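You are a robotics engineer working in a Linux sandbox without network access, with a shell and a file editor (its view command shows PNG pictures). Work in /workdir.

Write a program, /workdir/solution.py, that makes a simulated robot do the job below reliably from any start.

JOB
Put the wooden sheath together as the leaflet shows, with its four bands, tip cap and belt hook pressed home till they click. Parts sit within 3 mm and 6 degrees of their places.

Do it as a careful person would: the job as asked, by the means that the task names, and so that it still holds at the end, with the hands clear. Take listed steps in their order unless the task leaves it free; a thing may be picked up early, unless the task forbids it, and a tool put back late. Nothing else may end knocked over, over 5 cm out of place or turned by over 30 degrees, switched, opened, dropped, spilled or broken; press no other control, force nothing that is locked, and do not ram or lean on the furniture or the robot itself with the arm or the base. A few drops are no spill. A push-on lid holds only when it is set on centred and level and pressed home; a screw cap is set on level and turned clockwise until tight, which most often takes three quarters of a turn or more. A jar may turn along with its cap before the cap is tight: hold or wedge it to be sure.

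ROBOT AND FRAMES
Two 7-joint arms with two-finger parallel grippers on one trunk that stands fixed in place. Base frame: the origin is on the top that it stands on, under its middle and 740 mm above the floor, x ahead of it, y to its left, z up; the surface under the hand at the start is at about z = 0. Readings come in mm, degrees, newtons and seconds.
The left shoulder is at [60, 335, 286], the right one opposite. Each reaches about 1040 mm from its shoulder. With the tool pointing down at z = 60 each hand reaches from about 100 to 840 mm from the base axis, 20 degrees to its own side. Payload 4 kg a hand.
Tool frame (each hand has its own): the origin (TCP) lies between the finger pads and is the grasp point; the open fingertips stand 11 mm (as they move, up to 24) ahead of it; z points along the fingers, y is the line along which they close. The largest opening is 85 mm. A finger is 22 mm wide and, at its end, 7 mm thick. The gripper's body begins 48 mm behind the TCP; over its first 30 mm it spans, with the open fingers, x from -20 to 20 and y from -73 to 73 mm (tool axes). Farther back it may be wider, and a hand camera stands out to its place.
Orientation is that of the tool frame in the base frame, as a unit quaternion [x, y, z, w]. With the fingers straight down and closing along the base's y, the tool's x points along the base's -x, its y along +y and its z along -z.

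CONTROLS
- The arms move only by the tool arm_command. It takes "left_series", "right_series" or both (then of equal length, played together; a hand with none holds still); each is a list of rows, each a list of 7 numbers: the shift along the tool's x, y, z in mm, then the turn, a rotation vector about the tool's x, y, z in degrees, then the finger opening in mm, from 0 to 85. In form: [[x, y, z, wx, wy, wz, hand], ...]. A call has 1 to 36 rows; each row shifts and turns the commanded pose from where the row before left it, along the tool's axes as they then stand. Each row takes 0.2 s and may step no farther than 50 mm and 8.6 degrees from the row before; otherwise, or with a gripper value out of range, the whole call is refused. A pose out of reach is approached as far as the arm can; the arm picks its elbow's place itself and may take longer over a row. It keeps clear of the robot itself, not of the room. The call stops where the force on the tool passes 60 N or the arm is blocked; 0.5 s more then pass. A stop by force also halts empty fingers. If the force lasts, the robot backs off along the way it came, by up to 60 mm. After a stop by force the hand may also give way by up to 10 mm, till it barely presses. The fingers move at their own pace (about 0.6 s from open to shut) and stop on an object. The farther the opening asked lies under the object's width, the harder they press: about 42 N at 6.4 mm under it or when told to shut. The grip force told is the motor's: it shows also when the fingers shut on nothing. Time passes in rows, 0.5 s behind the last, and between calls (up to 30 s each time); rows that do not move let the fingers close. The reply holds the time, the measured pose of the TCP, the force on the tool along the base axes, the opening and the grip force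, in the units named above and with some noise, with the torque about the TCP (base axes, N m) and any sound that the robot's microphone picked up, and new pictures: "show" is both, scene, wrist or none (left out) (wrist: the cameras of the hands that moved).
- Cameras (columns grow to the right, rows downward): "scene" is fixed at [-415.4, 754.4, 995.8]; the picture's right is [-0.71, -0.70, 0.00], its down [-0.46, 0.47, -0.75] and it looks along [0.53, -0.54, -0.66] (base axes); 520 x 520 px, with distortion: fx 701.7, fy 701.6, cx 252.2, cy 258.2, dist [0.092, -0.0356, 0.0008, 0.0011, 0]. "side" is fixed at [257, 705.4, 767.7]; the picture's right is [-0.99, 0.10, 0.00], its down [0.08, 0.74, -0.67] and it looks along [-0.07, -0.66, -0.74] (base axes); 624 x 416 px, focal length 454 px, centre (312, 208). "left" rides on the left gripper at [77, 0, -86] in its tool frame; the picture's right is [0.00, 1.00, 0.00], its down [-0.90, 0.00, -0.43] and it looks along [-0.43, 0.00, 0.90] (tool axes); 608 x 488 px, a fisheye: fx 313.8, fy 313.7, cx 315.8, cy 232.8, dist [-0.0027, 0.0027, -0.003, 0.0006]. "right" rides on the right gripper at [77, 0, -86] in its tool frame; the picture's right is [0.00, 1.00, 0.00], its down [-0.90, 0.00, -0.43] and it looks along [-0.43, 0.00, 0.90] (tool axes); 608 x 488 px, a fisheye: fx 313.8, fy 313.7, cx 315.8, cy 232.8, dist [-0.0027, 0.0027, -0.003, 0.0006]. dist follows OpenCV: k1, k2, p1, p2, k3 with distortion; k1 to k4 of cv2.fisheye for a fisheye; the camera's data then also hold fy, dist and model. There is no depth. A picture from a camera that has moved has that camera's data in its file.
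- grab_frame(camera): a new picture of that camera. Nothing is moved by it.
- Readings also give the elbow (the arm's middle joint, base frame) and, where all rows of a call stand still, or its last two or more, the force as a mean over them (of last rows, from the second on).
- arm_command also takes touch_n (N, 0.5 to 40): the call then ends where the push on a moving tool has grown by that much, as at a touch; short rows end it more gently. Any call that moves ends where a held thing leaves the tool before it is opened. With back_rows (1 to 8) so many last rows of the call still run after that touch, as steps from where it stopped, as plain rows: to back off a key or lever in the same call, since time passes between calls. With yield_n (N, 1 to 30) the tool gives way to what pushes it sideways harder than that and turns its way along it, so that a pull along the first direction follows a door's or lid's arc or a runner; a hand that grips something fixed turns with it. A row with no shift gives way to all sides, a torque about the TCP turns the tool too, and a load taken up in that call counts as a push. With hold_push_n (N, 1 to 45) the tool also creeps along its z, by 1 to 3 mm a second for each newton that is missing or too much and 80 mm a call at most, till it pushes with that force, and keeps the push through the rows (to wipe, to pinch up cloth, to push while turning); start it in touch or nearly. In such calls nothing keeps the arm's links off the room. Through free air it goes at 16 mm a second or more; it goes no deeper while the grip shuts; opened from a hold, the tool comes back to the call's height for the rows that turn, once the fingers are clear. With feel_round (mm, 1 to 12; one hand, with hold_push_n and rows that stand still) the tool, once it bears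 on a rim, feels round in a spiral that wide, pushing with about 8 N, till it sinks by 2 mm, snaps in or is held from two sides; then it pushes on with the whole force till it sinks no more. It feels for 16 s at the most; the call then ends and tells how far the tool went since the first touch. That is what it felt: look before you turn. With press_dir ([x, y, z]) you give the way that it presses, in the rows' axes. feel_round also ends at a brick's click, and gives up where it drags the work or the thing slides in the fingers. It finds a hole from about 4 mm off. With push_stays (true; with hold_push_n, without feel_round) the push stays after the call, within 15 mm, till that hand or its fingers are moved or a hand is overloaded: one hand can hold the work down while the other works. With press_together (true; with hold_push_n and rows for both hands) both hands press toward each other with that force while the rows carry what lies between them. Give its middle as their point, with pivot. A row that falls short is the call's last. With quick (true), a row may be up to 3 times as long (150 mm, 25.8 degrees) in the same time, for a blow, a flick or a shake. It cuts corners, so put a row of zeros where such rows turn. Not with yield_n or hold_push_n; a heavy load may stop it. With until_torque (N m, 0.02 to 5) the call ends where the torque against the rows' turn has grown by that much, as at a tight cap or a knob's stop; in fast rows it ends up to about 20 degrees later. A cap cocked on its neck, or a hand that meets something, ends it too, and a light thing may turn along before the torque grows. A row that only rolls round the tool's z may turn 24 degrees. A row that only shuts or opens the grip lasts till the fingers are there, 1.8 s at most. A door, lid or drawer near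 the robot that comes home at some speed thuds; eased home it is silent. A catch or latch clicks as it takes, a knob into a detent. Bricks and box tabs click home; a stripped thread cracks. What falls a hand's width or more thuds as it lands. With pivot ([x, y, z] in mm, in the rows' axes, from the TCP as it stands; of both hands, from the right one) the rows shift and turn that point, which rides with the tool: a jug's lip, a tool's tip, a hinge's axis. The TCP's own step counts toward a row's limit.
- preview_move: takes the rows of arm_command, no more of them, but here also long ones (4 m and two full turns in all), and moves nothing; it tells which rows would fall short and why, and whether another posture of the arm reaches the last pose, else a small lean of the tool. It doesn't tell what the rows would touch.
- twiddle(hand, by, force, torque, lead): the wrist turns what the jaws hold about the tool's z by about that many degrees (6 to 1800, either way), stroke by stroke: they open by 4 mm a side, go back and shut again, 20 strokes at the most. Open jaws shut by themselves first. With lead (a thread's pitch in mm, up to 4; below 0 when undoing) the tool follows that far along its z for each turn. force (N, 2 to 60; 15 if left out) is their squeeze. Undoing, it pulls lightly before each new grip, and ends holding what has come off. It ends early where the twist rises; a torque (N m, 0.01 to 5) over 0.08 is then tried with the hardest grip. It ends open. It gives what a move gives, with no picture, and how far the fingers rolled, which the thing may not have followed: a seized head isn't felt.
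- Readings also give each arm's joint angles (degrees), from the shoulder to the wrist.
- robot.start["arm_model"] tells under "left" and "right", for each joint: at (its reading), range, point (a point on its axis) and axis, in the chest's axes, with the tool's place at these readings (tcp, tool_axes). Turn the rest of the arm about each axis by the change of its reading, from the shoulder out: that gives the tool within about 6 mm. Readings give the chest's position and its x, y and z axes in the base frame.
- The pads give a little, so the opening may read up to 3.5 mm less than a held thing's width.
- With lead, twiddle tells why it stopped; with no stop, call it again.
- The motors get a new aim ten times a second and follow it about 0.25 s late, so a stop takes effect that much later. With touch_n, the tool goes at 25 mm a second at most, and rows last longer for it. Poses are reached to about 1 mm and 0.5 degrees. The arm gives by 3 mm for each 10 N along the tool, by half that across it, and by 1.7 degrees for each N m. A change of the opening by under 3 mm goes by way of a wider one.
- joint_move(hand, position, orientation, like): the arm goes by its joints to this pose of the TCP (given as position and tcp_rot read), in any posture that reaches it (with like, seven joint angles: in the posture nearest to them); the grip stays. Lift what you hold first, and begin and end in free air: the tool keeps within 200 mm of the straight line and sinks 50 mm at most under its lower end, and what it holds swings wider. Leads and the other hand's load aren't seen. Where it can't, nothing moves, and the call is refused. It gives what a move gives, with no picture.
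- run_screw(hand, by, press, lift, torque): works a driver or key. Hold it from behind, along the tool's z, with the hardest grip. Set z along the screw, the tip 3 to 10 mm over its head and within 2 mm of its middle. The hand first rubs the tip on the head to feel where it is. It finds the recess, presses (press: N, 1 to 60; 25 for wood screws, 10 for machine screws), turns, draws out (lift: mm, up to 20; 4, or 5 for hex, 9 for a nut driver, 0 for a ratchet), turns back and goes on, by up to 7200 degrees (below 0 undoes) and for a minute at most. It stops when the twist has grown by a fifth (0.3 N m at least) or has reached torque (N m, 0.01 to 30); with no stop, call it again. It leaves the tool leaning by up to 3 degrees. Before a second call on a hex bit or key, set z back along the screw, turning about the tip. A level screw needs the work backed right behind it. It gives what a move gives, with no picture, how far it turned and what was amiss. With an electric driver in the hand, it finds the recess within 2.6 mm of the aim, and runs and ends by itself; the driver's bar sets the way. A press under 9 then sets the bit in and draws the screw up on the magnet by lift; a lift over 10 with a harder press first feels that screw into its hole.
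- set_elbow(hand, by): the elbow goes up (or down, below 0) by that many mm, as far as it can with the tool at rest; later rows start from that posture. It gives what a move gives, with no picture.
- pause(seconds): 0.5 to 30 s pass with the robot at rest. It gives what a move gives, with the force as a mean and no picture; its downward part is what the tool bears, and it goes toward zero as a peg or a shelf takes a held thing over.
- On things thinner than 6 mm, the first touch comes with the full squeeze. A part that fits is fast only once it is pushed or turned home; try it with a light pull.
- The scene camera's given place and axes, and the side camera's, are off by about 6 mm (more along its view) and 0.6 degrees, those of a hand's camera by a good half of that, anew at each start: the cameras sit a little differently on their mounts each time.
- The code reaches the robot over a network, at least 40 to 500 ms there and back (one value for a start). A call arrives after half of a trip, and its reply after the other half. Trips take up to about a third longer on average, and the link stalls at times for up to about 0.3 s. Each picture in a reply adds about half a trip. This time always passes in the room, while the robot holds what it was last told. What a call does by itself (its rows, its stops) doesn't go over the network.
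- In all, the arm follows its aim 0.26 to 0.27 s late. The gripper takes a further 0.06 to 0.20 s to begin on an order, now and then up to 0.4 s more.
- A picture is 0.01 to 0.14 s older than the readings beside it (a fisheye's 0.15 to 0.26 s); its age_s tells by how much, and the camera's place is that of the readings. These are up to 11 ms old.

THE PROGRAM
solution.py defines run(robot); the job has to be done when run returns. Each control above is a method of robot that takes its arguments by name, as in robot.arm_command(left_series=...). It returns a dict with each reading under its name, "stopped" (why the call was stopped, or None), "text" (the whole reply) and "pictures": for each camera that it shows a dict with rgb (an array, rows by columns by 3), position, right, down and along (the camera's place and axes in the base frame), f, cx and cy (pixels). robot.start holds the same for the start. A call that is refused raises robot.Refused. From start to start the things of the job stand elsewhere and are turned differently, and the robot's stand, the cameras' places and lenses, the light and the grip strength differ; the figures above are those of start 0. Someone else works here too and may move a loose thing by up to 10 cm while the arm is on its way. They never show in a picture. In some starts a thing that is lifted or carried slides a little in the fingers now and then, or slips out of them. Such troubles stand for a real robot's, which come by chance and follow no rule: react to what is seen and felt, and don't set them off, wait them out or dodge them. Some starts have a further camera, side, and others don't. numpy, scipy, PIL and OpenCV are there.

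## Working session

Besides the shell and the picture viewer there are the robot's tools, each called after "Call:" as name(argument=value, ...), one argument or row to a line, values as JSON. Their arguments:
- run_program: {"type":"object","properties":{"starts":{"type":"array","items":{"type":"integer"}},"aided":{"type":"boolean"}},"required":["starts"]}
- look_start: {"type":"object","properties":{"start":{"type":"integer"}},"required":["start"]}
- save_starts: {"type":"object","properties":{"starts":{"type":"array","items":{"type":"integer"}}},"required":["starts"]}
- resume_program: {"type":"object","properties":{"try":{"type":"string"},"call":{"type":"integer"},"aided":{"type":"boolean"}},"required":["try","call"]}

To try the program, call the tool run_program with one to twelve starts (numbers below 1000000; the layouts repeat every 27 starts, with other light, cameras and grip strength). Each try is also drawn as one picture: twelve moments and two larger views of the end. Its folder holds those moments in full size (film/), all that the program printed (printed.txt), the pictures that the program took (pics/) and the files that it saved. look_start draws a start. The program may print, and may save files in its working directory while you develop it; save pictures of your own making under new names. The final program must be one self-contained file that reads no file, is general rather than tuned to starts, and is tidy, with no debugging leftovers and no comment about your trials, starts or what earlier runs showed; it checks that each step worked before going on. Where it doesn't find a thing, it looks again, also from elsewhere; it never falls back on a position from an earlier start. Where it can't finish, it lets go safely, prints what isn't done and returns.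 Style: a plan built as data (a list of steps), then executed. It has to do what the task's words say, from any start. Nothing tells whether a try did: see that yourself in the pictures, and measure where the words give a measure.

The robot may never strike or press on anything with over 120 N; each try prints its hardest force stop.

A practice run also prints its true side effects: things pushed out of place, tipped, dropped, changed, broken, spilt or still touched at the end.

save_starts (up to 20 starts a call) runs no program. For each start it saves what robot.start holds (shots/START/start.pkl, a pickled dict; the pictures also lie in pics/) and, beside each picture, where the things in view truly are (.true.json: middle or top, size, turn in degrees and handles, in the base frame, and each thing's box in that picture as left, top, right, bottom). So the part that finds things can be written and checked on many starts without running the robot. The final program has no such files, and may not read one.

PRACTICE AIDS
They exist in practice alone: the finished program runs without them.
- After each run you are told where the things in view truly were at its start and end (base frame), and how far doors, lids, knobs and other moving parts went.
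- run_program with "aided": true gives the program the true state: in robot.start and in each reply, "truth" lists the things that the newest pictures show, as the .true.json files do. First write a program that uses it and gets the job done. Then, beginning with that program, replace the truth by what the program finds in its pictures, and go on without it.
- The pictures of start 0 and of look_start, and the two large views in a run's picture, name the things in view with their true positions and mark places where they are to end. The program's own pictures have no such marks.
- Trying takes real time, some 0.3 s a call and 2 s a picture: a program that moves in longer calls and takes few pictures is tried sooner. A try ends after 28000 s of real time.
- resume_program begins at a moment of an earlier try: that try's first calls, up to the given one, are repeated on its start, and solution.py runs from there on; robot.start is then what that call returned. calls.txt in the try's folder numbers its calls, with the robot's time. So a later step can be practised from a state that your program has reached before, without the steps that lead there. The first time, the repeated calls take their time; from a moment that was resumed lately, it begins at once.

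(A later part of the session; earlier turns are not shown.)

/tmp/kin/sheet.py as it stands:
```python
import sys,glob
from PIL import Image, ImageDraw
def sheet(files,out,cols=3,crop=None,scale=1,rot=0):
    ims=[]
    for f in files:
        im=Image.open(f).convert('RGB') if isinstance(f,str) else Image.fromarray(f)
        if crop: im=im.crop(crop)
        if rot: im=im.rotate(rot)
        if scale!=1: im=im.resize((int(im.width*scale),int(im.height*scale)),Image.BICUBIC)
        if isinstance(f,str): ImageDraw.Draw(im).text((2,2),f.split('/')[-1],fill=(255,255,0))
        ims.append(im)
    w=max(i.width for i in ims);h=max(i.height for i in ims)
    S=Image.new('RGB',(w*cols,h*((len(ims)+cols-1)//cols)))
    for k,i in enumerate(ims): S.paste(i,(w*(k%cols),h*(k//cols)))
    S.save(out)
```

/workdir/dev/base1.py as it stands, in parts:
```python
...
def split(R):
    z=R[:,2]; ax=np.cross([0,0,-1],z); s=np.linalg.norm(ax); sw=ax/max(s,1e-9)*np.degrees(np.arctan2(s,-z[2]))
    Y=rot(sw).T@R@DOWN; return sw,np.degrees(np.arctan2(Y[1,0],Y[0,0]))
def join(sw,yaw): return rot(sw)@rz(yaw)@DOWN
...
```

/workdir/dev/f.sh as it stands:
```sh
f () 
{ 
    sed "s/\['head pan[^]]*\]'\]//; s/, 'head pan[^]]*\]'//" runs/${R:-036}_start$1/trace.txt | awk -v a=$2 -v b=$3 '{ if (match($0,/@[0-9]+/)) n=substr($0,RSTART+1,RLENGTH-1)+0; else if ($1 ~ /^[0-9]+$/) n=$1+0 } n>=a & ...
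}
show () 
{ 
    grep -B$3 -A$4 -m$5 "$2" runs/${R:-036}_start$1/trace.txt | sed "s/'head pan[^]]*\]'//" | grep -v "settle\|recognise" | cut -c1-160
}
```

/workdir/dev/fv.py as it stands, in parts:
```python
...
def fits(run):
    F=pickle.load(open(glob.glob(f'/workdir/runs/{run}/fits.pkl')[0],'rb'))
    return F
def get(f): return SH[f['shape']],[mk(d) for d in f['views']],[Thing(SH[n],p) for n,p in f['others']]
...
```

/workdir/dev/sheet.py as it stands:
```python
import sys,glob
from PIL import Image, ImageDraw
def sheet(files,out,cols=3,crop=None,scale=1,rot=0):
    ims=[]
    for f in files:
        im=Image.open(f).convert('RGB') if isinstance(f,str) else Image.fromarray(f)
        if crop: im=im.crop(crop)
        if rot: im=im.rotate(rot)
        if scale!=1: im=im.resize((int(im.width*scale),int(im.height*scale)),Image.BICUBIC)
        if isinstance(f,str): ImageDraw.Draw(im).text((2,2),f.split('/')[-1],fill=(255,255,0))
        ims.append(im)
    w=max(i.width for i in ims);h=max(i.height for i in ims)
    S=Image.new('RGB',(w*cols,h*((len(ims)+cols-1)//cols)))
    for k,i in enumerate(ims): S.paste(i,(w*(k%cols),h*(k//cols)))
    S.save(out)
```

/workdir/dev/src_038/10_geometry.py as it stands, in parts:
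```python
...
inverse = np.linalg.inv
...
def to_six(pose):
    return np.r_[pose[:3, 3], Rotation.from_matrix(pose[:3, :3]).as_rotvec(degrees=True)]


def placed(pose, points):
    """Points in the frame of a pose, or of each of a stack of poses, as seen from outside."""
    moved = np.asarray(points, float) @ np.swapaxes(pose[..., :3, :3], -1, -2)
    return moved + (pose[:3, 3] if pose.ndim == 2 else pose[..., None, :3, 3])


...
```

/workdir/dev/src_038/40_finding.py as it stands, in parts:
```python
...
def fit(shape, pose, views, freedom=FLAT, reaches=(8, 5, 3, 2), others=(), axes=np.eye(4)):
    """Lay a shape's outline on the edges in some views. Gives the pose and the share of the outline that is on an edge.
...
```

```bash
cd /workdir; source dev/f.sh; R=038; f 154 715 860
```

```text
      716 l [371.4 157.9  70.9] F [-0.5  0.1  0.6] T [-1  1  2] w 18.0 touch ['row 3 (left hand): force']
      settle x2 [-0.3  0.3  0.3] [ 0.0 -0.1  0.2]
      720 l [371.6 158.1  70.9] F [-0.9  0.0  0.9] T [ 0 -4  1] w 18.0 touch ['row 3 (left hand): force']
      settle x2 [ 0.1 -0.0  0.4] [ 0.1  0.1 -0.1]
      724 l [370.1 158.3  71.0] F [-0.6  0.5  1.5] T [ 0 -1 -1] w 18.0 touch ['row 3 (left hand): force']
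      settle x3 [ 0.0 -0.2  0.4] [-0.2 -0.0  0.2]
      729 l [370.8 156.6  71.1] F [-1.1  0.2  1.9] T [2 5 2] w 18.0 touch ['row 3 (left hand): force']
      settle x2 [-0.2  0.3  0.4] [-0.2 -0.1  0.1]
      733 l [371.1 159.3  71.2] F [0.2 0.4 1.8] T [-8 -1 -3] w 18.0 touch ['row 3 (left hand): force']
      settle x7 [ 0.1 -0.0  0.5] [-0.2 -0.5  0.0]
      742 l [370.1 157.4  71.0] F [-1.0  0.9  2.2] T [-1  3 -1] w 18.0 touch ['row 3 (left hand): force']
      settle x3 [-0.1  0.2  0.5] [ 0.1  0.1 -0.1]
      747 l [370.9 158.1  71.1] F [0.7 1.9 2.0] T [-2  0  0] w 18.0 touch ['row 3 (left hand): force']
      748 l [371.7 163.6  63.5] F [-0.3  0.1  7.1] T [13  3  3] w 18.0  ['the left tool went since the first touch: [0.7, 6.0, -7.6]', 'heard: snap', 'row 3 (left ha
  TROUBLE the belt hook did not go in @749
  free_hands @749 
  put_down @752 left lean 30 w18 open 34 cost 1.5 at [132.9 208.0  36.9] yaw 56
      755 l [219.2 129.7 110.8] F [-0.5  0.0 -0.8] T [ 5 -6  2] w 17.9  ['heard: pop, pop']
      757 l [134.1 208.5  74.6] F [0.0 0.2 0.0] T [-3 -3  2] w 17.9 touch ['row 2 (left hand): force']
      758 l [134.1 208.6  74.3] F [-0.9 -0.2  1.3] T [-1  2  1] w 17.9 touch ['row 2 (left hand): force']
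  let_go @758 left F [-0.9 -0.2  1.3]
== press band 1 home @760 t=1224 cpu=29
    fit#61 confirm sheath support 0.00 d [ 0.6  1.3 -0.0] [ 0.0  0.0 -0.3] at [377.9  20.8  16.5] -90.95 
  TROUBLE the sheath is not where it was @764
  free_hands @764 
== press band 1 home @768 t=1237 cpu=29
  take_stock @774 ['sheath', 'belt hook']
    fit#62 find_halves sheath support 0.64 d [ 4.5 -1.4  0.0] [-0.0  0.0  0.9] at [154.9 208.4  16.5] 124.95 
    recognise belt hook @783 [210.0 192.0  15.0] 0.20 [207.3 177.1   8.8] yaw 121 up -0
    recognise belt hook @786 [250.0 140.0  15.0] 0.15 [241.5 136.1   8.8] yaw -55 up 0
    recognise belt hook @789 [266.0 116.0  15.0] 0.16 [255.9 116.6   8.8] yaw -55 up 0
    recognise belt hook @792 [230.0  60.0  15.0] 0.07 [210.7  65.2   8.8] yaw 30 up -0
    recognise belt hook @795 [350.0 292.0  15.0] 0.17 [333.9 287.1  13.0] yaw -0 up -1
    recognise belt hook @798 [350.0 260.0  15.0] 0.26 [354.1 280.4  13.0] yaw 90 up 1
    recognise belt hook @802 [122.0 312.0  15.0] 0.19 [107.8 325.0   8.8] yaw 114 up 0
  take @802 sheath right lean 0 w53 open 69 cost 0.0 at [188.9 172.4  23.4] yaw -55
    fit#63 confirm sheath support 0.67 d [0.0 0.3 0.0] [-0.0 -0.0  0.1] at [154.6 208.3  16.5] 125.03 
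      806 r [188.1 171.7  38.9] F [0.0 0.7 0.3] T [-7 -5  2] w 69.3 touch 
      settle x1 [ 0.8 -0.2  0.2] [0.2 0.3 0.3]
      808 r [188.2 172.5  24.9] F [-0.1  0.3 -0.1] T [-1 -2  0] w 69.3 touch 
      settle x1 [-0.2  0.4 -0.7] [-0.4  0.3  0.2]
      812 r [188.7 172.1  63.3] F [  0.0   2.8 -15.8] T [ 9 -4  2] w 53.1  ['heard: pop']
  put_down @812 right lean -0 w53 open 69 cost 0.0 at [347.2  -9.0  21.6] yaw -90
  TROUBLE the right hand found no free way @812
  free_hands @812 
      813 r [188.4 171.9  63.4] F [ -0.2   3.1 -15.9] T [11 -5 -7] w 53.1  ['heard: snap']
  stow @815 
  put_down @815 right lean -0 w53 open 69 cost 0.0 at [341.8  73.9  21.6] yaw -120
      816 r [189.4 172.1  61.6] F [ 0.7  0.3 -8.0] T [3 1 7] w 53.1 touch ['row 3 (right hand): force']
  let_go @816 right F [ 0.7  0.3 -8.0]
      817 r [188.8 172.9  62.4] F [ 0.1 -0.1 -1.0] T [-2  0  0] w 67.2  ['heard: thud']
  start_afresh @818 
== look the table over @818 t=1300 cpu=33
    calibrate left 6 535 [ 0.2 -0.5  0.0] [-1.1  0.1  0.6]
    calibrate right 6 574 [ 0.4 -0.1  0.5] [ 0.0 -1.7 -0.5]
    fit#64 survey leaflet support 0.79 d [-0.2 -0.0  0.0] [-0.0  0.0 -0.0] at [522.7 -57.7 132.5] -92.14 
```

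```bash
cd /workdir; source dev/f.sh; R=038; f 154 680 716; ls runs/038_start154/ | head -30; grep -n "fit#" runs/038_start154/trace.txt | sed -n 55,64p | cut -c1-150
```

```text
  slide_along @681 [339.1  -0.4  10.5] -> 329.0 9.9
      682 r [ 369.6 -165.8   72.6] F [ 0.0 -0.1 -0.7] T [2 3 3] w 35.5 touch 
  push_home @682 
  slide_along @682 [328.4  -0.1   8.9] -> 319.0 10.6
      683 r [ 370.6 -156.6   74.1] F [ 0.2 -0.1 -1.5] T [-4 -1  1] w 35.5 touch 
  shove @683 6 from [319.2   0.7  10.5]
      684 r [ 370.3 -156.8   73.9] F [ 0.1 -0.1 -1.0] T [ 0 -2  1] w 35.5  
      685 r [ 370.6 -148.1   75.1] F [ 0.2  0.4 -1.4] T [-26  -3   2] w 35.5 touch ['heard: snap', 'row 18 (right hand): force']
  lay_down @685 
  let_go @685 right F [ 0.2  0.4 -1.4]
      687 l [369.7  19.7  30.2] F [ 0.3  0.0 -4.3] T [10 -1  0] w 48.2 touch 
      688 l [369.8  19.5  27.1] F [-0.8  0.2 -0.1] T [13 -4  0] w 48.2 touch 
  let_go @688 left F [-0.8  0.2 -0.1]
== put the belt hook in @690 t=1113 cpu=29
  take @690 belt hook left lean 30 w18 open 34 cost 1.5 at [132.9 208.0  36.9] yaw 56
    fit#58 confirm belt hook support 0.75 d [ 0.2 -0.7  0.0] [-0.0 -0.0  0.9] at [143.2 221.9  13.0] 56.70 
      699 l [133.5 208.5  52.1] F [0.9 0.4 0.2] T [-1  3  1] w 33.8 touch 
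      settle x1 [-0.3 -0.2  0.6] [ 0.1 -0.2  0.2]
      701 l [134.6 207.0  38.0] F [-0.2  0.1 -0.2] T [ 0 -2 -2] w 33.8 touch 
      settle x1 [ 0.6  0.4 -0.1] [ 0.2 -0.2  0.2]
    fit#59 look_in_hand belt hook support 0.42 d [1.5 0.0 0.0] [0.0 0.4 0.0] at [370.4 144.0  80.0] -90.41 
    fit#60 confirm sheath support 0.51 d [-0.0 -0.5  0.0] [ 0.0  0.0 -0.2] at [376.6  21.4  16.5] -90.66 
  sink @710 
      711 l [369.9 157.1  71.8] F [0.3 0.1 0.4] T [ 0  0 -1] w 18.0 touch 
      settle x3 [ 0.4 -0.0  0.3] [-0.2 -0.1  0.2]
      716 l [371.4 157.9  70.9] F [-0.5  0.1  0.6] T [-1  1  2] w 18.0 touch ['row 3 (left hand): force']
      settle x2 [-0.3  0.3  0.3] [ 0.0 -0.1  0.2]
calls.txt
film
film.png
fits.pkl
pics
printed.txt
solution.py
state_1060.pkl
state_1074.pkl
state_1099.pkl
state_1210.pkl
state_1222.pkl
state_125.pkl
state_150.pkl
state_175.pkl
state_198.pkl
state_220.pkl
state_273.pkl
state_332.pkl
state_373.pkl
state_444.pkl
state_492.pkl
state_541.pkl
state_558.pkl
state_605.pkl
state_690.pkl
state_760.pkl
state_768.pkl
state_903.pkl
state_919.pkl
336:    fit#54 confirm tip cap support 0.73 d [-1.7 -0.5 -0.0] [ 0.0 -0.0  0.1] at [ 268.3 -119.6   11.9] -29.91 
342:    fit#55 confirm sheath support 0.58 d [0.0 0.6 0.0] [-0.0 -0.0 -0.3] at [377.4  22.2  16.5] -90.56 
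348:    fit#56 look_in_hand sheath support 0.46 d [-1.5  0.0 -0.1] [-0.0 -0.0 -0.4] at [377.7  21.1  61.5] -90.25 
349:    fit#57 look_in_hand tip cap support 0.47 d [2.9 0.0 0.1] [-0.0  1.4  0.0] at [ 366.8 -180.4   56.0] -91.16 
366:    fit#58 confirm belt hook support 0.75 d [ 0.2 -0.7  0.0] [-0.0 -0.0  0.9] at [143.2 221.9  13.0] 56.70 
371:    fit#59 look_in_hand belt hook support 0.42 d [1.5 0.0 0.0] [0.0 0.4 0.0] at [370.4 144.0  80.0] -90.41 
372:    fit#60 confirm sheath support 0.51 d [-0.0 -0.5  0.0] [ 0.0  0.0 -0.2] at [376.6  21.4  16.5] -90.66 
398:    fit#61 confirm sheath support 0.00 d [ 0.6  1.3 -0.0] [ 0.0  0.0 -0.3] at [377.9  20.8  16.5] -90.95 
403:    fit#62 find_halves sheath support 0.64 d [ 4.5 -1.4  0.0] [-0.0  0.0  0.9] at [154.9 208.4  16.5] 124.95 
412:    fit#63 confirm sheath support 0.67 d [0.0 0.3 0.0] [-0.0 -0.0  0.1] at [154.6 208.3  16.5] 125.03 
```

```bash
cd /workdir; cat dev/fv.py; python dev/fv.py 038_start154 130 59
```

```text
import sys,pickle,glob; sys.path.insert(0,'/workdir/dev')
from lib import *
from ov import *
from sheet import sheet
np.set_printoptions(suppress=True,linewidth=170,precision=2)
SH={s.name:s for s in (BACK,FRONT,SHEATH,PEG,CAP,HOOK,PLATE,LEAFLET,*BANDS)}
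class H: pass
def mk(d):
    v=View.__new__(View); v.rgb=cv2.imdecode(d['rgb'],1); v.images={}
    for k in('focal','centre','fisheye','bends','tool','opening'): setattr(v,k,d[k])
    v.hand=H(); v.hand.mount=inverse(d['tool'])@d['pose']; return v
def fits(run):
    F=pickle.load(open(glob.glob(f'/workdir/runs/{run}/fits.pkl')[0],'rb'))
    return F
def get(f): return SH[f['shape']],[mk(d) for d in f['views']],[Thing(SH[n],p) for n,p in f['others']]
if __name__=='__main__':
    F=fits(sys.argv[1]); ims=[]; half=int(sys.argv[2])
    for k in sys.argv[3:]:
        f=F[int(k)]; sh,V,O=get(f)
        for v in V:
            P=placed(f['after'],visible_outline(v,sh,f['after'],O)[0])
            ims.append(overlay(v,[P],1) if not half else overlay(v,[P],max(1,round(200/half)),(placed(f['after'],sh.middle),half)))
    sheet(ims,'/workdir/pics/a.png',min(len(ims),3 if not half else 4))
```

View /workdir/pics/a.png

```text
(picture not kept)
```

```bash
cd /workdir; cat src/30_views.py src/40_finding.py
```

```text
# ---------------------------------------------------------------- pictures

def values_at(image, pixels):
    return cv2.remap(image, pixels.astype(np.float32), None, cv2.INTER_LINEAR, borderMode=cv2.BORDER_REPLICATE)


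def ramp(value, zero, one):
    return np.clip((value - zero) / (one - zero), 0, 1)


def grown(image, by):
    return cv2.dilate(image, np.ones((2 * by + 1,) * 2, np.uint8))


def closed(image, by):
    """An image with its dark gaps filled."""
    return cv2.morphologyEx(image, cv2.MORPH_CLOSE, np.ones((2 * by + 1,) * 2, np.uint8))


def glint(red, yellow, light):
    """The white highlights on brass."""
    return ramp(red, -0.04, -0.16) * ramp(light, 0.05, 0.25) * grown(ramp(yellow, 0.25, 0.4), 12)


# From a picture's tones: how surely a pixel has a colour, and an image that falls by about 1 where that colour ends.
SHARES = {
    "paper": lambda red, yellow, light: closed(ramp(red, -0.05, -0.11) * ramp(light, -0.1, 0.15) * ramp(yellow, 0.03, 0), 12),
    "wood": lambda red, yellow, light: ramp(yellow + 0.3 * light, 0.08, 0.17) * ramp(yellow, 0.42, 0.3),
    "brass": lambda red, yellow, light: np.minimum(ramp(yellow, 0.2, 0.38) + glint(red, yellow, light), 1),
    "dark": lambda red, yellow, light: ramp(red - 0.1 * light, 0.11, 0.23) * ramp(yellow, 0.36, 0.26) * ramp(light, 0.1, -0.1),
    "pit": lambda red, yellow, light: ramp(closed(light, 8) - light, 0.15, 0.5),
}
SHADES = {
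    "paper": lambda red, yellow, light: light - 3 * red,
    "wood": lambda red, yellow, light: 0.8 * np.exp(light) + 2 * np.minimum(yellow, 0.15),
    "brass": lambda red, yellow, light: np.minimum(np.maximum(1.8 * yellow, 0) + 0.9 * glint(red, yellow, light), 1),
    "dark": lambda red, yellow, light: 1.5 * np.minimum(red, 0.3) - np.exp(light),
}


class View:
    """A picture and the camera that took it."""

    def __init__(self, picture, hand=None):
        self.rgb, self.hand, self.images = picture["rgb"], hand, {}
        self.focal = np.array([picture["f"], picture.get("fy", picture["f"])])
        self.centre = np.array([picture["cx"], picture["cy"]])
        self.fisheye = picture.get("model") == "fisheye"
        self.bends = np.array(picture.get("dist", [0.0]))[:4 if self.fisheye else 2]
        u, _, vt = np.linalg.svd(np.stack([picture["right"], picture["down"], picture["along"]], 1))
        self.told = shift(*picture["position"])
        self.told[:3, :3] = u @ vt
        if hand:
            self.tool, self.opening = hand.tool, hand.width

    @property
    def pose(self):
        return self.tool @ self.hand.mount if self.hand else self.told

    @property
    def eye(self):
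        return self.pose[:3, 3]

    def stretch(self, t):
        return 1 + t * t * np.polyval(self.bends[::-1], t * t)

    def pixels(self, points):
        pose = self.pose
        local = (points - pose[:3, 3]) @ pose[:3, :3]
        off = np.maximum(norm(local[..., :2]), 1e-9)
        t = np.arctan2(off, local[..., 2])
        t = np.minimum(t, 1.6) if self.fisheye else np.tan(np.minimum(t, 0.9))
        return local[..., :2] * (t * self.stretch(t) / off)[..., None] * self.focal + self.centre

    def rays(self, pixels):
        flat = (pixels - self.centre) / self.focal
        t = size = np.maximum(norm(flat), 1e-9)
        for _ in range(4):
            t = size / self.stretch(t)
        t = t if self.fisheye else np.arctan(t)
        return np.concatenate([flat * (np.sin(t) / size)[..., None], np.cos(t)[..., None]], -1) @ self.pose[:3, :3].T

    def on_plane(self, pixels, z):
        rays = self.rays(pixels)
        return self.eye + rays * ((z - self.eye[2]) / np.minimum(rays[..., 2], -1e-3))[..., None]

    def shows(self, points):
        """Whether points are in the picture and not behind the hand's own fingers."""
        pixels = self.pixels(points)
        seen = ((pixels > 3) & (pixels < np.array(self.rgb.shape[1::-1]) - 4)).all(-1)
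        if self.hand:
            seen &= norm((pixels - self.centre) / self.focal) < 0.97
            to_tool = inverse(self.tool)
            boxes = np.array(finger_boxes(self.opening) + body_boxes(self.opening)[:1])
            eye, ends = placed(to_tool, self.eye), placed(to_tool, points[seen])
            cuts = (boxes - eye) / (ends - eye + 1e-9)[:, None, None]
            enter, leave = cuts.min(2).max(-1), cuts.max(2).min(-1)
            seen[seen] = ~((enter < leave) & (enter > 0) & (enter < 0.995)).any(1)
        return seen

    def sample(self, image, points):
        """The values of an image of this view at a table of points."""
        return values_at(image, self.pixels(points))

    def tones(self):
        """How much redder, yellower and brighter than the table each pixel is, as logarithms."""
        red, green, blue = np.log(cv2.GaussianBlur(self.rgb.astype(np.float32), (0, 0), 0.7) + 8).transpose(2, 0, 1)
        tones = np.dstack([red - green, green - blue, green])
        spots = table_grid(self.eye if self.hand else (300, 0), 400, 16)
        found = self.sample(tones, spots)[self.shows(spots)]
        warm = found[(found[:, 0] > np.percentile(found[:, 0], 80) - 0.08) & (found[:, 2] > 3.8)]
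        return (tones - np.median(warm, 0)).transpose(2, 0, 1)

    def share(self, colour):
        if ("share", colour) not in self.images:
            self.images["share", colour] = SHARES[colour](*self.tones).astype(np.float32)
        return self.images["share", colour]

    def shade(self, colour):
        if ("shade", colour) not in self.images:
            self.images["shade", colour] = SHADES[colour](*self.tones).astype(np.float32)
        return self.images["shade", colour]

    def cover(self, things):
        """A mask of the pixels that some things take up."""
        mask = np.zeros(self.rgb.shape[:2], np.uint8)
        for thing in things:
            for rim in thing.shape.rims:
                cv2.fillConvexPoly(mask, cv2.convexHull((8 * self.pixels(placed(thing.pose, rim))).round().astype(np.int32)), 1, shift=3)
        return mask

    def trust(self, points):
        """More for what is near and below the camera."""
        return (300 / norm(points - self.eye)) ** 2 * np.maximum(unit(self.eye - points)[..., 2], 0.3)


def table_grid(middle, half, cell, z=0.0):
    steps = np.arange(-half, half + cell / 2, cell)
    return np.stack(np.meshgrid(middle[0] + steps, middle[1] + steps, [z], indexing="ij"), -1)[:, :, 0]


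def match_grain(views, middle, reach):
    """Pairs of pixels that show the same spot of the table's grain, each with a weight for either direction."""
    cell, half = 0.75, 22
    grid, maps, pairs = table_grid(middle, 190, cell), [], []
    for view in views:
        grain = view.sample(cv2.GaussianBlur(np.log(view.rgb.sum(2, dtype=np.float32) + 10), (0, 0), 0.7), grid)
        coarse = grid[::4, ::4]
        usable = view.shows(coarse) & (norm(coarse - view.eye) ** 2 / view.eye[2] < 450)
        usable = cv2.erode(usable.astype(np.uint8), np.ones((13, 13), np.uint8))
        maps.append((grain - cv2.GaussianBlur(grain, (0, 0), 5), usable))
    spots = range(half + reach, len(grid) - half - reach, 28)
    for (i, j), x, y in itertools.product(itertools.combinations(range(len(views)), 2), spots, spots):
        patch = maps[i][0][x - half:x + half + 1, y - half:y + half + 1]
        if not (maps[i][1][x // 4, y // 4] and maps[j][1][x // 4, y // 4]) or patch.std() > 0.05:
            continue
        wide = half + reach
        fit = cv2.matchTemplate(maps[j][0][x - wide:x + wide + 1, y - wide:y + wide + 1], patch, cv2.TM_CCOEFF_NORMED)
        a, b = np.unravel_index(fit.argmax(), fit.shape)
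        if fit[a, b] < 0.55 or min(a, b) == 0 or max(a, b) == 2 * reach:
            continue
        q = fit[a - 1:a + 2, b - 1:b + 2]
        cross = (q[2, 2] + q[0, 0] - q[0, 2] - q[2, 0]) / 4
        peak = -np.array([[q[2, 1] + q[0, 1] - 2 * q[1, 1], cross], [cross, q[1, 2] + q[1, 0] - 2 * q[1, 1]]])
        sharpness, axes = np.linalg.eigh(peak)
        if sharpness[0] > 0.002:
            off = np.array([a, b]) - reach + np.linalg.solve(peak, [q[2, 1] - q[0, 1], q[1, 2] - q[1, 0]]) / 2
            pairs.append((i, j, grid[x, y], grid[x, y] + np.r_[off * cell, 0], (axes * np.sqrt(10 * sharpness)).T))
    return pairs


def calibrate(hand, views, middle):
    """Find how a hand's camera sits from views of one spot of the table; gives the number of good matches."""
    good = 0
    for reach in (15, 6):
        pairs = match_grain(views, middle, reach)
        if len(pairs) < 20:
            break
        first, second, *spots, weights = map(np.array, zip(*pairs))
        which, spots, mount = np.r_[first, second], np.vstack(spots), hand.mount
        pixels = [view.pixels(spots[which == k]) for k, view in enumerate(views)]

        def misfit(trial):
            hand.mount = mount @ from_six(trial)
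            for k, view in enumerate(views):
                spots[which == k] = view.on_plane(pixels[k], 0.0)
            apart = np.einsum("nij,nj->ni", weights, spots[:len(pairs), :2] - spots[len(pairs):, :2])
            return np.r_[apart.ravel(), trial * (0.03, 0.03, 0.03, 0.2, 0.2, 0.2)]

        errors = misfit(least_squares(misfit, np.zeros(6), loss="cauchy", f_scale=0.2, x_scale=[1, 1, 1, 0.3, 0.3, 0.3]).x)
        good = int((norm(errors[:-6].reshape(-1, 2)) < 0.3).sum())
    return good
# ---------------------------------------------------------------- finding shapes in pictures

TABLE_MIDDLE = (450, 0)
FLAT = (30, 30, 0.01, 0.001, 0.001, 15)     # how far a thing that lies on something may be from a guess


def find_edges(view, colour, points, out, reach):
    """Near each point, the pixel where the colour ends; with the way across the edge and the edge's strength."""
    pixels = view.pixels(points)
    along = unit(view.pixels(points + 0.1 * np.cross(out, unit(points - view.eye))) - pixels)
    across = along[:, ::-1] * (1, -1)
    across *= np.sign(dot(across, view.pixels(points + 0.1 * out) - pixels))[:, None]
    steps = np.arange(-reach - 1, reach + 1.1, 0.5)
    lines = pixels[:, None] + across[:, None] * steps[:, None]
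    profiles = sum(values_at(view.shade(colour), lines + k * along[:, None]) for k in (-1, 0, 1)) / 3
    drops, steps = profiles[:, :-4] - profiles[:, 4:], steps[2:-2]
    peak = np.clip((drops * np.exp(-0.5 * (steps / reach) ** 2)).argmax(1), 1, len(steps) - 2)
    before, top, after = (drops[np.arange(len(peak)), peak + k] for k in (-1, 0, 1))
    at = steps[peak] + np.clip(0.25 * (before - after) / np.minimum(before - 2 * top + after, -1e-6), -0.5, 0.5)
    return pixels + across * at[:, None], across, np.maximum(top, 0)


def visible_outline(view, shape, pose, others=()):
    """The part of a shape's outline that a view shows free of the others, in the shape's frame."""
    points, out = shape.face.outline(placed(inverse(pose), view.eye))
    seen = view.shows(placed(pose, points))
    for other in others:
        into = inverse(other.pose)
        far = np.inf if other.shape.colour == shape.colour else 1.0
        seen &= ~other.shape.crossed(placed(into, view.eye), placed(into @ pose, points + 0.5 * out), far)
    return points[seen], out[seen]


def fit(shape, pose, views, freedom=FLAT, reaches=(8, 5, 3, 2), others=(), axes=np.eye(4)):
    """Lay a shape's outline on the edges in some views. Gives the pose and the share of the outline that is on an edge.

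    The freedom tells how far the pose may change along and about the given axes.
    """
    frame = shift(*placed(pose, shape.middle))
    frame[:3, :3] = axes[:3, :3]
    local, six, stiffness = inverse(frame) @ pose, np.zeros(6), 1 / np.square(freedom)
    stiffness[5] += 1e6 * (shape is PEG and abs(pose[2, 2]) > 0.99)       # a standing peg has no heading
    for reach in reaches:
        pose, found = frame @ from_six(six) @ local, []
        for view in views:
            points, out = visible_outline(view, shape, pose, others)
            if len(points):
                found.append((view, points, *find_edges(view, shape.colour, placed(pose, points), out @ pose[:3, :3].T, reach)))
        if not found:
            return pose, 0.0

        def misfit(trial):
            moved = frame @ from_six(trial) @ local
            return np.concatenate([dot(view.pixels(placed(moved, points)) - edge, across) for view, points, edge, across, _ in found])

        strength = ramp(np.concatenate([entry[-1] for entry in found]), 0.03, 0.25)
        for _ in range(3):
            errors = misfit(six)
            slopes = np.array([(misfit(six + step) - errors) * 1e3 for step in np.eye(6) * 1e-3])
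            weighted = slopes * strength / (1 + (errors / (0.2 * reach)) ** 2)
            six = six - np.linalg.solve(weighted @ slopes.T + np.diag(stiffness), weighted @ errors + stiffness * six)
    return frame @ from_six(six) @ local, float(np.mean(strength * ramp(np.abs(misfit(six)), 1.5, 0.5)))


def search(views, colour, inside, outside, yaws, cell, others=(), count=1, unseen=0.5):
    """Poses on the table at which the inside points have a colour that the outside points lack.

    Gives so many for each yaw, with their scores, the best first. What no view shows has the share unseen of the colour.
    """
    points = np.vstack([inside, outside])
    signs = np.r_[np.full(len(inside), 1 / len(inside)), np.full(len(outside), -1 / len(outside))]
    maps, found, covers = {}, [], [grown(view.cover(others), 2) for view in views]
    for z in np.unique(points[:, 2]):
        grid, votes, weights = table_grid(TABLE_MIDDLE, 660, cell, z), 0, 0.1
        for view, cover in zip(views, covers):
            pixels = view.pixels(grid)
            weight = cv2.resize(view.shows(grid[1::3, 1::3]) * view.trust(grid[1::3, 1::3]), grid.shape[:2]) * (1 - values_at(cover, pixels))
            votes, weights = votes + weight * (values_at(view.share(colour), pixels) - unseen), weights + weight
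        maps[z] = (votes / weights).astype(np.float32)
    radius = int(norm(points[:, :2]).max() / cell) + 1
    for yaw in yaws:
        cells, score = (placed(turn(z=yaw), points)[:, :2] / cell).round().astype(int) + radius, 0
        for z, votes in maps.items():
            kernel = np.zeros((2 * radius + 1,) * 2, np.float32)
            np.add.at(kernel, tuple(cells[points[:, 2] == z].T), signs[points[:, 2] == z])
            score = score + cv2.filter2D(votes, -1, kernel, borderType=cv2.BORDER_CONSTANT)
        for _ in range(count):
            _, best, _, spot = cv2.minMaxLoc(score)
            found.append((best, shift(*grid[spot[::-1]][:2]) @ turn(z=yaw)))
            cv2.circle(score, spot, radius, -1, -1)
    return sorted(found, key=lambda entry: -entry[0])


def find_spots(views, colour, z, radius, others):
    """Places where a patch of a colour, of about this radius and at this height, may be; the clearest first."""
    inside = prism(np.vstack([circle(0.75 * radius, 12), circle(0.35 * radius, 6)]), z, z)
    found = search(views, colour, inside, prism(circle(2 * radius + 4, 16), z, z), [0], min(radius / 2, 4), others, 30, 0.0)
    least = 0.05 if colour == "brass" else 0.12     # a band that lies flat shows only as a thin ring
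    return [placed(pose, (0, 0, z)) for score, pose in found if score > least and pose[0, 3] > -45 and abs(pose[1, 3]) < 615]


def find_leaflet(views):
    """The pose of the leaflet, which faces the middle of the table; None if it is not made out."""
    def face(xs, rises):
        return np.array([(x, 141 * rise - 96, max(265 * rise, 0)) for x in xs for rise in rises])

    across, rises = np.linspace(-200, 200, 21), (0.03, 0.2, 0.4, 0.6, 0.8, 0.97)
    outside = np.vstack([face((-250, -228, 228, 250), rises), face(across[::2], (-0.1, 1.08))])
    found = search(views, "paper", face(across, rises), outside, np.arange(-180, 180, 6), 10)
    facing = [pose for _, pose in found if placed(inverse(pose), (300, 0, 0))[1] < 0]
    fits = [fit(LEAFLET, pose, views, reaches=(20, 12, 8, 5)) for pose in facing[:4]]
    pose, support = max(fits, key=lambda entry: entry[1], default=(None, 0))
    return pose if support > 0.15 else None


def find_half(views, others, z):
    """The pose of the likeliest half of the sheath, about z high, apart from the others; or None."""
    xs = np.arange(5.0, 335, 10)
    widths = np.interp(xs, (0, 335), (29.5, 15))
    inside = np.array([(x, side * w, z) for x, w in zip(xs, widths - 5) for side in (-1, 0, 1)])
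    outside = np.array([(x, side * w, z) for x, w in zip(xs[2:], widths[2:] + 7) for side in (-1, 1)]
                       + [(x, y, z) for x in (-16, -9, 343, 350) for y in (-12, -4, 4, 12)])
    score, pose = search(views, "wood", inside, outside, np.arange(-180, 180, 4), 4, others)[0]
    return pose if score > 0.4 else None


def pits_seen(view, shape, pose):
    """How dark a view is where a shape has its holes."""
    middles = placed(pose, [rim.mean(0) for rim in shape.face.pits])
    return float(view.sample(view.share("pit"), middles[None]).mean())


def find_plate(views, others):
    """The pose of the plate, which has the table's colour and is known by its holes; None if it is not made out."""
    holes = np.array([rim.mean(0) for rim in PLATE.pits] + [(42, -7, 16), (42, 7, 16)]).round(1)
    around = (holes[:5, None] + np.c_[circle(15, 6), np.zeros(6)]).reshape(-1, 3)
    score, pose = search(views, "pit", holes, around, np.arange(-180, 180, 3), 2.5, others)[0]
    return fit(PLATE, pose, views, reaches=(4, 3, 2), others=others)[0] if score > 0.25 else None


def stencil(view, shape, pose):
    """Weights that are positive on a shape's image and negative on a seam round it, and their corner in the picture."""
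    body = view.cover([Thing(shape, pose)])
    wider = grown(body, 4)
    x, y, width, height = cv2.boundingRect(wider)
    body, seam = (mask[y:y + height, x:x + width].astype(np.float32) for mask in (body, wider - body))
    return body / max(body.sum(), 1) - seam / max(seam.sum(), 1), x, y


def likeness(view, shape, pose, reach=0, hidden=0):
    """How well a shape at a pose matches the colours in a view; within reach pixels, the pose is moved to the best match."""
    weights, x, y = stencil(view, shape, pose)
    if not weights.size:
        return 0.0, pose
    share = np.pad(view.share(shape.colour) * (1 - hidden), reach)[y:y + weights.shape[0] + 2 * reach, x:x + weights.shape[1] + 2 * reach]
    _, score, _, spot = cv2.minMaxLoc(cv2.matchTemplate(share, weights, cv2.TM_CCORR))
    middle = placed(pose, shape.middle)
    return score, shift(*view.on_plane(view.pixels(middle) + spot - reach, middle[2]) - middle) @ pose


def recognise(views, shape, near, floor, others):
    """How a shape best lies near a point, going by the first view and checked in the rest: a score and the pose."""
    view, guesses = views[0], []
    hidden = view.cover([other for other in others if other.shape.colour == shape.colour])
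    for rest in shape.rests:
        is_ring = shape in BANDS and abs(rest[2, 0]) > 0.9
        reach = int((28 if is_ring else 15) * view.focal[0] / norm(near - view.eye))
        spot = view.on_plane(view.pixels(near), floor + placed(rest, shape.middle)[2])
        poses = [shift(*spot[:2], floor) @ turn(z=yaw) @ rest for yaw in range(0, 360 if len(shape.looks) < 4 else 180, 15)]
        guesses += sorted((likeness(view, shape, pose, reach, hidden) for pose in poses), key=lambda entry: -entry[0])[:2]
    best, results = max(score for score, _ in guesses), []
    for score, pose in guesses:
        if score > best - 0.2:
            pose, support = fit(shape, pose, [view], reaches=(5, 3, 2), others=others)
            seeing = [v for v in views if v.shows(placed(pose, shape.middle[None]))[0]] or [view]
            match = np.average([likeness(v, shape, pose, 1)[0] for v in seeing], weights=[v.trust(near) ** 0.5 for v in seeing])
            results.append(((match + support) / 2, pose))
    return max(results, key=lambda entry: entry[0])
```

```bash
cd /workdir; cat > dev/t1.py <<'E'
from fv import *
import glob
for run in sorted(glob.glob('/workdir/runs/038_*')):
    F=fits(run.split('/')[-1])
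    for k,f in enumerate(F):
        if f['who']=='look_in_hand' and f['shape']=='belt hook':
            sh,V,O=get(f); ax=f['axes']; out=[]
            for fr,re in (((0.5,0.03,0.1,0.03,1.0,0.1),(8,5,3,2)),((3,0.1,3,0.03,3,0.1),(8,5,3,2,2)),((3,0.3,3,0.3,5,0.3),(8,5,3,2,2))):
                p,s=fit(sh,f['before'],V,fr,re,others=O,axes=ax)
                d=ax[:3,:3].T@(placed(p,sh.middle)-placed(f['before'],sh.middle)); r=ax[:3,:3].T@to_six(p@inverse(f['before']))[3:]
                out.append(f'{s:.2f} {d[[0,2]]} {r[1]:.1f}')
            print(run[-8:],k,f'lean {np.degrees(np.arcsin(-ax[2,0])):.0f}',' | '.join(out))
E
cd dev; OMP_NUM_THREADS=1 python t1.py; cd ..; python dev/fv.py 038_start154 50 59
```

```text
start136 59 lean -0 0.63 [-0.47 -0.01] -1.1 | 0.72 [-1.65  1.61] -4.8 | 0.75 [-1.97  2.18] -5.6
_start14 69 lean -0 0.54 [-0.34  0.  ] -0.3 | 0.65 [-1.38  0.91] -4.8 | 0.65 [-1.75  1.46] -5.7
start143 59 lean 30 0.34 [-0.66 -0.02] -1.1 | 0.34 [ 0.72 -3.19] -1.7 | 0.34 [ 0.69 -3.15] -1.8
start144 80 lean -15 0.65 [-0.01 -0.03] -0.7 | 0.70 [ 0.83 -1.45] 0.7 | 0.72 [ 0.86 -1.51] 0.7
start146 54 lean -0 0.67 [-0.42 -0.03] -1.0 | 0.66 [ 0.31 -1.22] -0.2 | 0.65 [ 0.45 -1.44] 0.0
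start150 62 lean 0 0.26 [-0.63 -0.02] -0.2 | 0.44 [-1.28  0.08] -4.2 | 0.69 [-1.72  0.7 ] -5.3
start154 59 lean 30 0.42 [1.53 0.05] 0.4 | 0.54 [-0.12  3.29] -1.7 | 0.68 [-0.77  4.37] -2.3
start156 57 lean -0 0.69 [-0.35 -0.04] -1.7 | 0.72 [ 0.53 -1.56] -1.1 | 0.71 [ 0.47 -1.49] -1.1
start157 55 lean -0 0.63 [-0.11 -0.02] -1.5 | 0.65 [ 0.33 -0.68] -1.3 | 0.68 [ 0.64 -1.1 ] -1.0
start158 80 lean -15 0.65 [-0.04 -0.01] -0.8 | 0.68 [-0.05  0.08] -2.4 | 0.72 [-0.3  0.5] -3.6
start161 86 lean -0 0.65 [-0.05 -0.01] -0.2 | 0.64 [ 0.24 -0.5 ] 0.0 | 0.64 [ 0.23 -0.49] 0.0
```

View /workdir/pics/a.png

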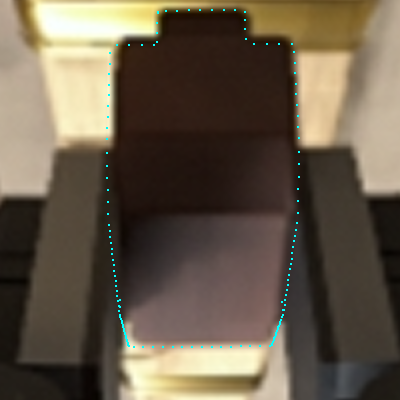

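```bash
cd /workdir; source dev/f.sh; R=038; f 151 285 520 | grep -v "settle\|touch $"
```

```text
      287 l [688.1  84.9  40.0] F [ 0.4 -0.1  1.8] T [-2  6 -1] w 49.4 touch ['row 7 (left hand): force']
      291 l [687.3  85.4  40.3] F [ 0.4 -0.6  0.4] T [-3  4  3] w 49.4 touch ['row 7 (left hand): force']
      297 l [688.3  83.5  37.8] F [ 0.7  0.2 -0.4] T [ -4 -15   2] w 49.4 touch ['row 8 (left hand): force']
  let_go @302 left F [-0.9 -0.1  3.0]
    fit#22 confirm sheath support 0.90 d [ 0.7 -0.5  0.0] [-0.0  0.0 -0.1] at [672.9  77.7  14.7] -179.54 
== slide band 1 on @305 t=404 cpu=23
  take @305 sheath left lean -15 w53 open 69 cost 0.3 at [718.1  85.3  23.8] yaw -180
    fit#23 confirm sheath support 0.84 d [-0.0 -0.2  0.0] [-0.0  0.0  0.1] at [672.9  77.9  14.7] -179.47 
  put_down @316 left lean -15 w53 open 69 cost 0.3 at [515.0  76.7  23.8] yaw 100
      318 l [564.7  68.2  68.3] F [-0.9 -0.2 -1.0] T [-2 -2  4] w 0.0  ['heard: thud', 'row 12 (left hand): the held thing left the tool']
  TROUBLE the left arm was stopped on its way @318
  free_hands @318 
== have the front at hand @323 t=429 cpu=24
  take_stock @329 ['back', 'front']
    fit#24 find_halves back support 0.18 d [-9.5  1.3  0.0] [-0.0 -0.0 -0.6] at [622.4  78.6   5.5] 147.40 
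    fit#25 find_halves front support 0.22 d [-3.2  2.9  0.0] [-0.0  0.0 -0.3] at [616.2  80.6   9.2] 147.69 
  find_perched @333 
    perched [607.9  86.2  28.4] [146.4  -0.8   0.4]
  take @340 front left lean 1 w48 open 64 cost 0.3 at [598.8 101.0  43.3] yaw 146
    fit#26 confirm front support 0.94 d [-0.3  0.1  0.0] [-0.0  0.0 -0.0] at [608.1  85.9  28.4] 146.35 
  stow @354 
  put_down @354 left lean -0 w48 open 64 cost 0.3 at [217.2 -44.0  24.0] yaw 90
  let_go @360 left F [-0.1  0.3  2.3]
== lay the front on the pegs @362 t=489 cpu=28
  take_stock @368 ['back']
    fit#27 find_halves back support 0.92 d [ 2.1 -2.8  0.0] [-0.0  0.0 -0.8] at [610.8  84.2   5.5] 147.20 
    fit#28 find_halves front support 0.78 d [ 4.6 -2.9  0.0] [-0.0 -0.0 -0.9] at [608.7  85.6   9.2] 147.09 
    fit#29 confirm back support 0.86 d [0.1 0.7 0.0] [0.0 0.0 0.0] at [610.3  83.7   5.5] 147.22 
    pegs [True, True, True, False]
  TROUBLE a peg does not stand in its hole @375
  free_hands @375 
== put peg 4 in @379 t=509 cpu=29
    fit#30 confirm back support 0.82 d [ 0.4 -0.6  0.0] [ 0.0 -0.0  0.3] at [610.3  84.4   5.5] 147.49 
    pegs [True, True, True, False]
  take_stock @389 ['peg']
    recognise peg @392 [705.2   1.5  19.0] 0.63 [708.2   1.0  13.9] yaw -15 up 0
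  take @392 peg left lean -60 w6 open 22 cost 0.8 at [688.6  -2.9  33.0] yaw -168
    fit#31 confirm peg support 0.73 d [-0.1  0.2  0.0] [ 0.0 -0.0  1.5] at [708.1   1.2  13.9] -1.67 
  put_down @403 left lean 30 w6 open 22 cost 0.5 at [433.5 -13.5  27.7] yaw 135
      410 l [433.6 -13.2  27.9] F [0.2 0.1 0.3] T [3 0 0] w 5.9 touch ['row 7 (left hand): force']
  let_go @410 left F [0.2 0.1 0.3]
  take @412 peg left lean -15 w6 open 22 cost 0.6 at [420.4  -0.0  34.5] yaw 180
    fit#32 confirm peg support 0.97 d [-0.5 -0.0 -0.0] [-0.0 -0.0  0.0] at [420.5   0.0   7.8] -180.00 
    fit#33 look_in_hand peg support 0.47 d [-0.0 -0.0  0.0] [ 0.0 -0.4  0.0] at [712.9   4.1  56.0] 147.57 
    fit#34 confirm back support 0.82 d [-1.1 -0.8  0.0] [-0.0  0.0 -0.6] at [611.7  84.4   5.5] 146.94 
  sink @425 
  let_go @430 left F [0.4 0.0 2.9]
== lay the front on the pegs @432 t=588 cpu=34
    fit#35 confirm back support 0.89 d [0.5 1.3 0.0] [0.0 0.0 0.2] at [610.5  83.6   5.5] 147.09 
    pegs [True, True, True, True]
  take @436 front right lean 30 w48 open 64 cost 1.1 at [217.3 -36.5  26.7] yaw -90
    fit#36 confirm front support 0.83 d [-2.6 -0.7  0.0] [-0.0  0.0 -0.1] at [210.7 -62.6   9.2] 89.90 
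    fit#37 look_in_hand front support 0.64 d [-1.7  0.0 -0.1] [-0.0  0.1 -0.0] at [574.9  29.1  66.0] 147.18 
    fit#38 confirm back support 0.88 d [-0.9 -0.7  0.0] [-0.0 -0.0  0.1] at [611.7  83.6   5.5] 147.15 
  sink @462 
      466 r [595.9 103.3  46.4] F [0.4 1.4 1.3] T [ 5 11  2] w 47.8 touch ['row 4 (right hand): force']
      469 r [596.5 104.1  46.3] F [ 0.0 -0.7  2.1] T [ 3  4 -1] w 47.8 touch ['row 5 (right hand): force']
      478 r [594.2 104.2  46.5] F [-0.1  0.1  1.0] T [2 2 4] w 47.8 touch ['row 4 (right hand): force']
      484 r [594.6 102.0  46.4] F [-0.2  0.0  1.1] T [-1 -2  4] w 47.8 touch ['row 5 (right hand): force']
      491 r [595.4 105.0  46.3] F [-0.4 -0.6  1.2] T [6 4 0] w 47.8 touch ['row 4 (right hand): force']
      495 r [593.7 102.6  46.3] F [ 0.6 -0.2  1.5] T [1 3 0] w 47.8 touch ['row 4 (right hand): force']
      498 r [595.3 103.9  42.2] F [-0.4 -0.4  1.1] T [-3  3  0] w 47.8 touch ['row 7 (right hand): force']
      499 r [589.5 104.8  40.2] F [ 0.2 -0.4  6.5] T [-6 -1 -6] w 47.8  ['the right tool went since the first touch: [-5.7, 0.7, -1.9]']
  TROUBLE the front did not go in @500
  free_hands @500 
  put_down @503 right lean 30 w48 open 64 cost 1.1 at [217.3 -36.5  26.7] yaw -90
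  let_go @513 right F [0.0 0.1 1.8]
== lay the front on the pegs @515 t=714 cpu=35
    fit#39 confirm back support 0.87 d [10.1  1.6  0.0] [ 0.0 -0.0  0.4] at [602.3  87.7   5.5] 147.59 
    pegs [True, True, True, True]
```

```bash
cd /workdir; source dev/f.sh; R=038; f 151 515 700 | grep -v "settle\|touch $" | cut -c1-130 | head -50; python dev/fv.py 038_start151 0 29 35 39
```

```text
== lay the front on the pegs @515 t=714 cpu=35
    fit#39 confirm back support 0.87 d [10.1  1.6  0.0] [ 0.0 -0.0  0.4] at [602.3  87.7   5.5] 147.59 
    pegs [True, True, True, True]
  take @524 front left lean -0 w48 open 64 cost 0.3 at [217.2 -44.0  24.0] yaw 90
    fit#40 confirm front support 0.95 d [3.3 1.1 0.0] [-0.0  0.0 -0.1] at [208.9 -56.7   9.2] 89.87 
    fit#41 look_in_hand front support 0.56 d [-0.2 -0.0 -0.0] [ 0.0 -0.7 -0.0] at [637.0 142.3  65.9] 147.49 
    fit#42 confirm back support 0.71 d [1.0 0.4 0.0] [ 0.0 -0.0 -0.2] at [601.2  87.9   5.5] 147.42 
  sink @544 
      550 l [592.1 101.3  42.6] F [ 0.4 -0.1  0.5] T [-2 -3  0] w 48.4 touch ['row 5 (left hand): force']
      556 l [592.8 102.8  37.7] F [-0.6  0.0  1.4] T [ 4 -3  4] w 48.4 touch ['row 8 (left hand): force']
      561 l [590.8 103.8  43.9] F [-0.6 -0.4 -0.3] T [1 7 3] w 48.4 touch ['row 5 (left hand): force']
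      567 l [592.4 101.4  39.6] F [ 0.6  0.5 -0.6] T [-2 -5  3] w 48.4 touch ['row 7 (left hand): force']
      570 l [591.6 104.0  43.5] F [-0.1 -1.3 -0.2] T [2 7 2] w 48.4 touch ['row 5 (left hand): force']
      575 l [591.0 102.6  43.2] F [0.0 0.5 1.3] T [0 6 1] w 48.4 touch ['row 5 (left hand): force']
      578 l [593.0 102.4  43.3] F [-0.3  0.2  1.1] T [-3 -3  6] w 48.4 touch ['row 5 (left hand): force']
      579 l [591.0 101.9  37.8] F [ 0.8 -0.3  5.5] T [-3 -8 -5] w 48.4  ['the left tool went since the first touch: [-2.3, -0.1, -
  TROUBLE the front did not go in @580
  free_hands @580 
  put_down @583 left lean -0 w48 open 64 cost 0.3 at [217.2 -44.0  24.0] yaw 90
      589 l [217.5 -44.2  25.6] F [0.5 0.2 1.1] T [-5  5 -2] w 48.4 touch ['row 6 (left hand): force']
  let_go @589 left F [0.5 0.2 1.1]
== lay the front on the pegs @591 t=826 cpu=35
    fit#43 confirm back support 0.88 d [-0.0  0.1  0.0] [0.0 0.0 0.1] at [601.2  87.9   5.5] 147.49 
    pegs [True, True, True, True]
  take @595 front left lean -0 w48 open 64 cost 0.3 at [217.2 -44.0  24.0] yaw 90
    fit#44 confirm front support 0.96 d [-1.3 -0.3  0.0] [-0.0 -0.0 -0.2] at [210.3 -61.3   9.2] 89.80 
    fit#45 look_in_hand front support 0.57 d [ 0.0  0.0 -0.0] [-0.0 -0.7 -0.0] at [636.1 141.5  66.0] 147.50 
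    fit#46 confirm back support 0.72 d [ 1.5 -0.2  0.0] [ 0.0 -0.0 -0.1] at [600.0  88.8   5.5] 147.40 
  sink @615 
      622 l [590.5 103.8  39.1] F [ 0.6 -1.0  0.5] T [ 0 -2  2] w 48.3 touch ['row 8 (left hand): force']
      630 l [591.1 103.7  39.0] F [-0.3 -0.2  0.0] T [-2 -2  3] w 48.3 touch ['row 7 (left hand): force']
      635 l [590.2 104.6  40.3] F [0.0 0.2 1.3] T [-3 -2  2] w 48.3 touch ['row 7 (left hand): force']
      645 l [591.4 103.1  40.6] F [-0.2  0.0  0.0] T [-2  1  6] w 48.3 touch ['row 7 (left hand): force']
      652 l [590.5 103.7  38.9] F [ 0.4 -0.4  0.6] T [-2  1 -1] w 48.3 touch ['row 8 (left hand): force']
      658 l [590.4 104.1  39.1] F [0.6 0.4 0.6] T [ 3  1 -2] w 48.3 touch ['row 8 (left hand): force']
      666 l [590.5 103.5  39.0] F [-0.3  0.5  1.6] T [ 2 -5  2] w 48.3 touch ['row 8 (left hand): force']
      667 l [591.7 103.7  38.7] F [-0.3  0.2  6.5] T [ -6 -13 -16] w 48.3  ['the left tool went since the first touch: [0.9, 0.1, 
  TROUBLE the front did not go in @668
  free_hands @668 
  put_down @671 left lean -0 w48 open 64 cost 0.3 at [217.2 -44.0  24.0] yaw 90
  let_go @678 left F [-0.4  2.1  3.5]
  start_afresh @680 
== look the table over @680 t=967 cpu=36
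    calibrate right 6 480 [-1.1 -0.2 -0.1] [-0.6  3.2 -0.4]
    calibrate left 6 429 [-0.2 -0.3 -0.2] [ 0.0  0.5 -1.7]
    fit#47 survey leaflet support 0.76 d [-0.4  0.7  0.0] [-0.0  0.0 -0.2] at [ 512.0 -212.9  132.5] 177.10 
```

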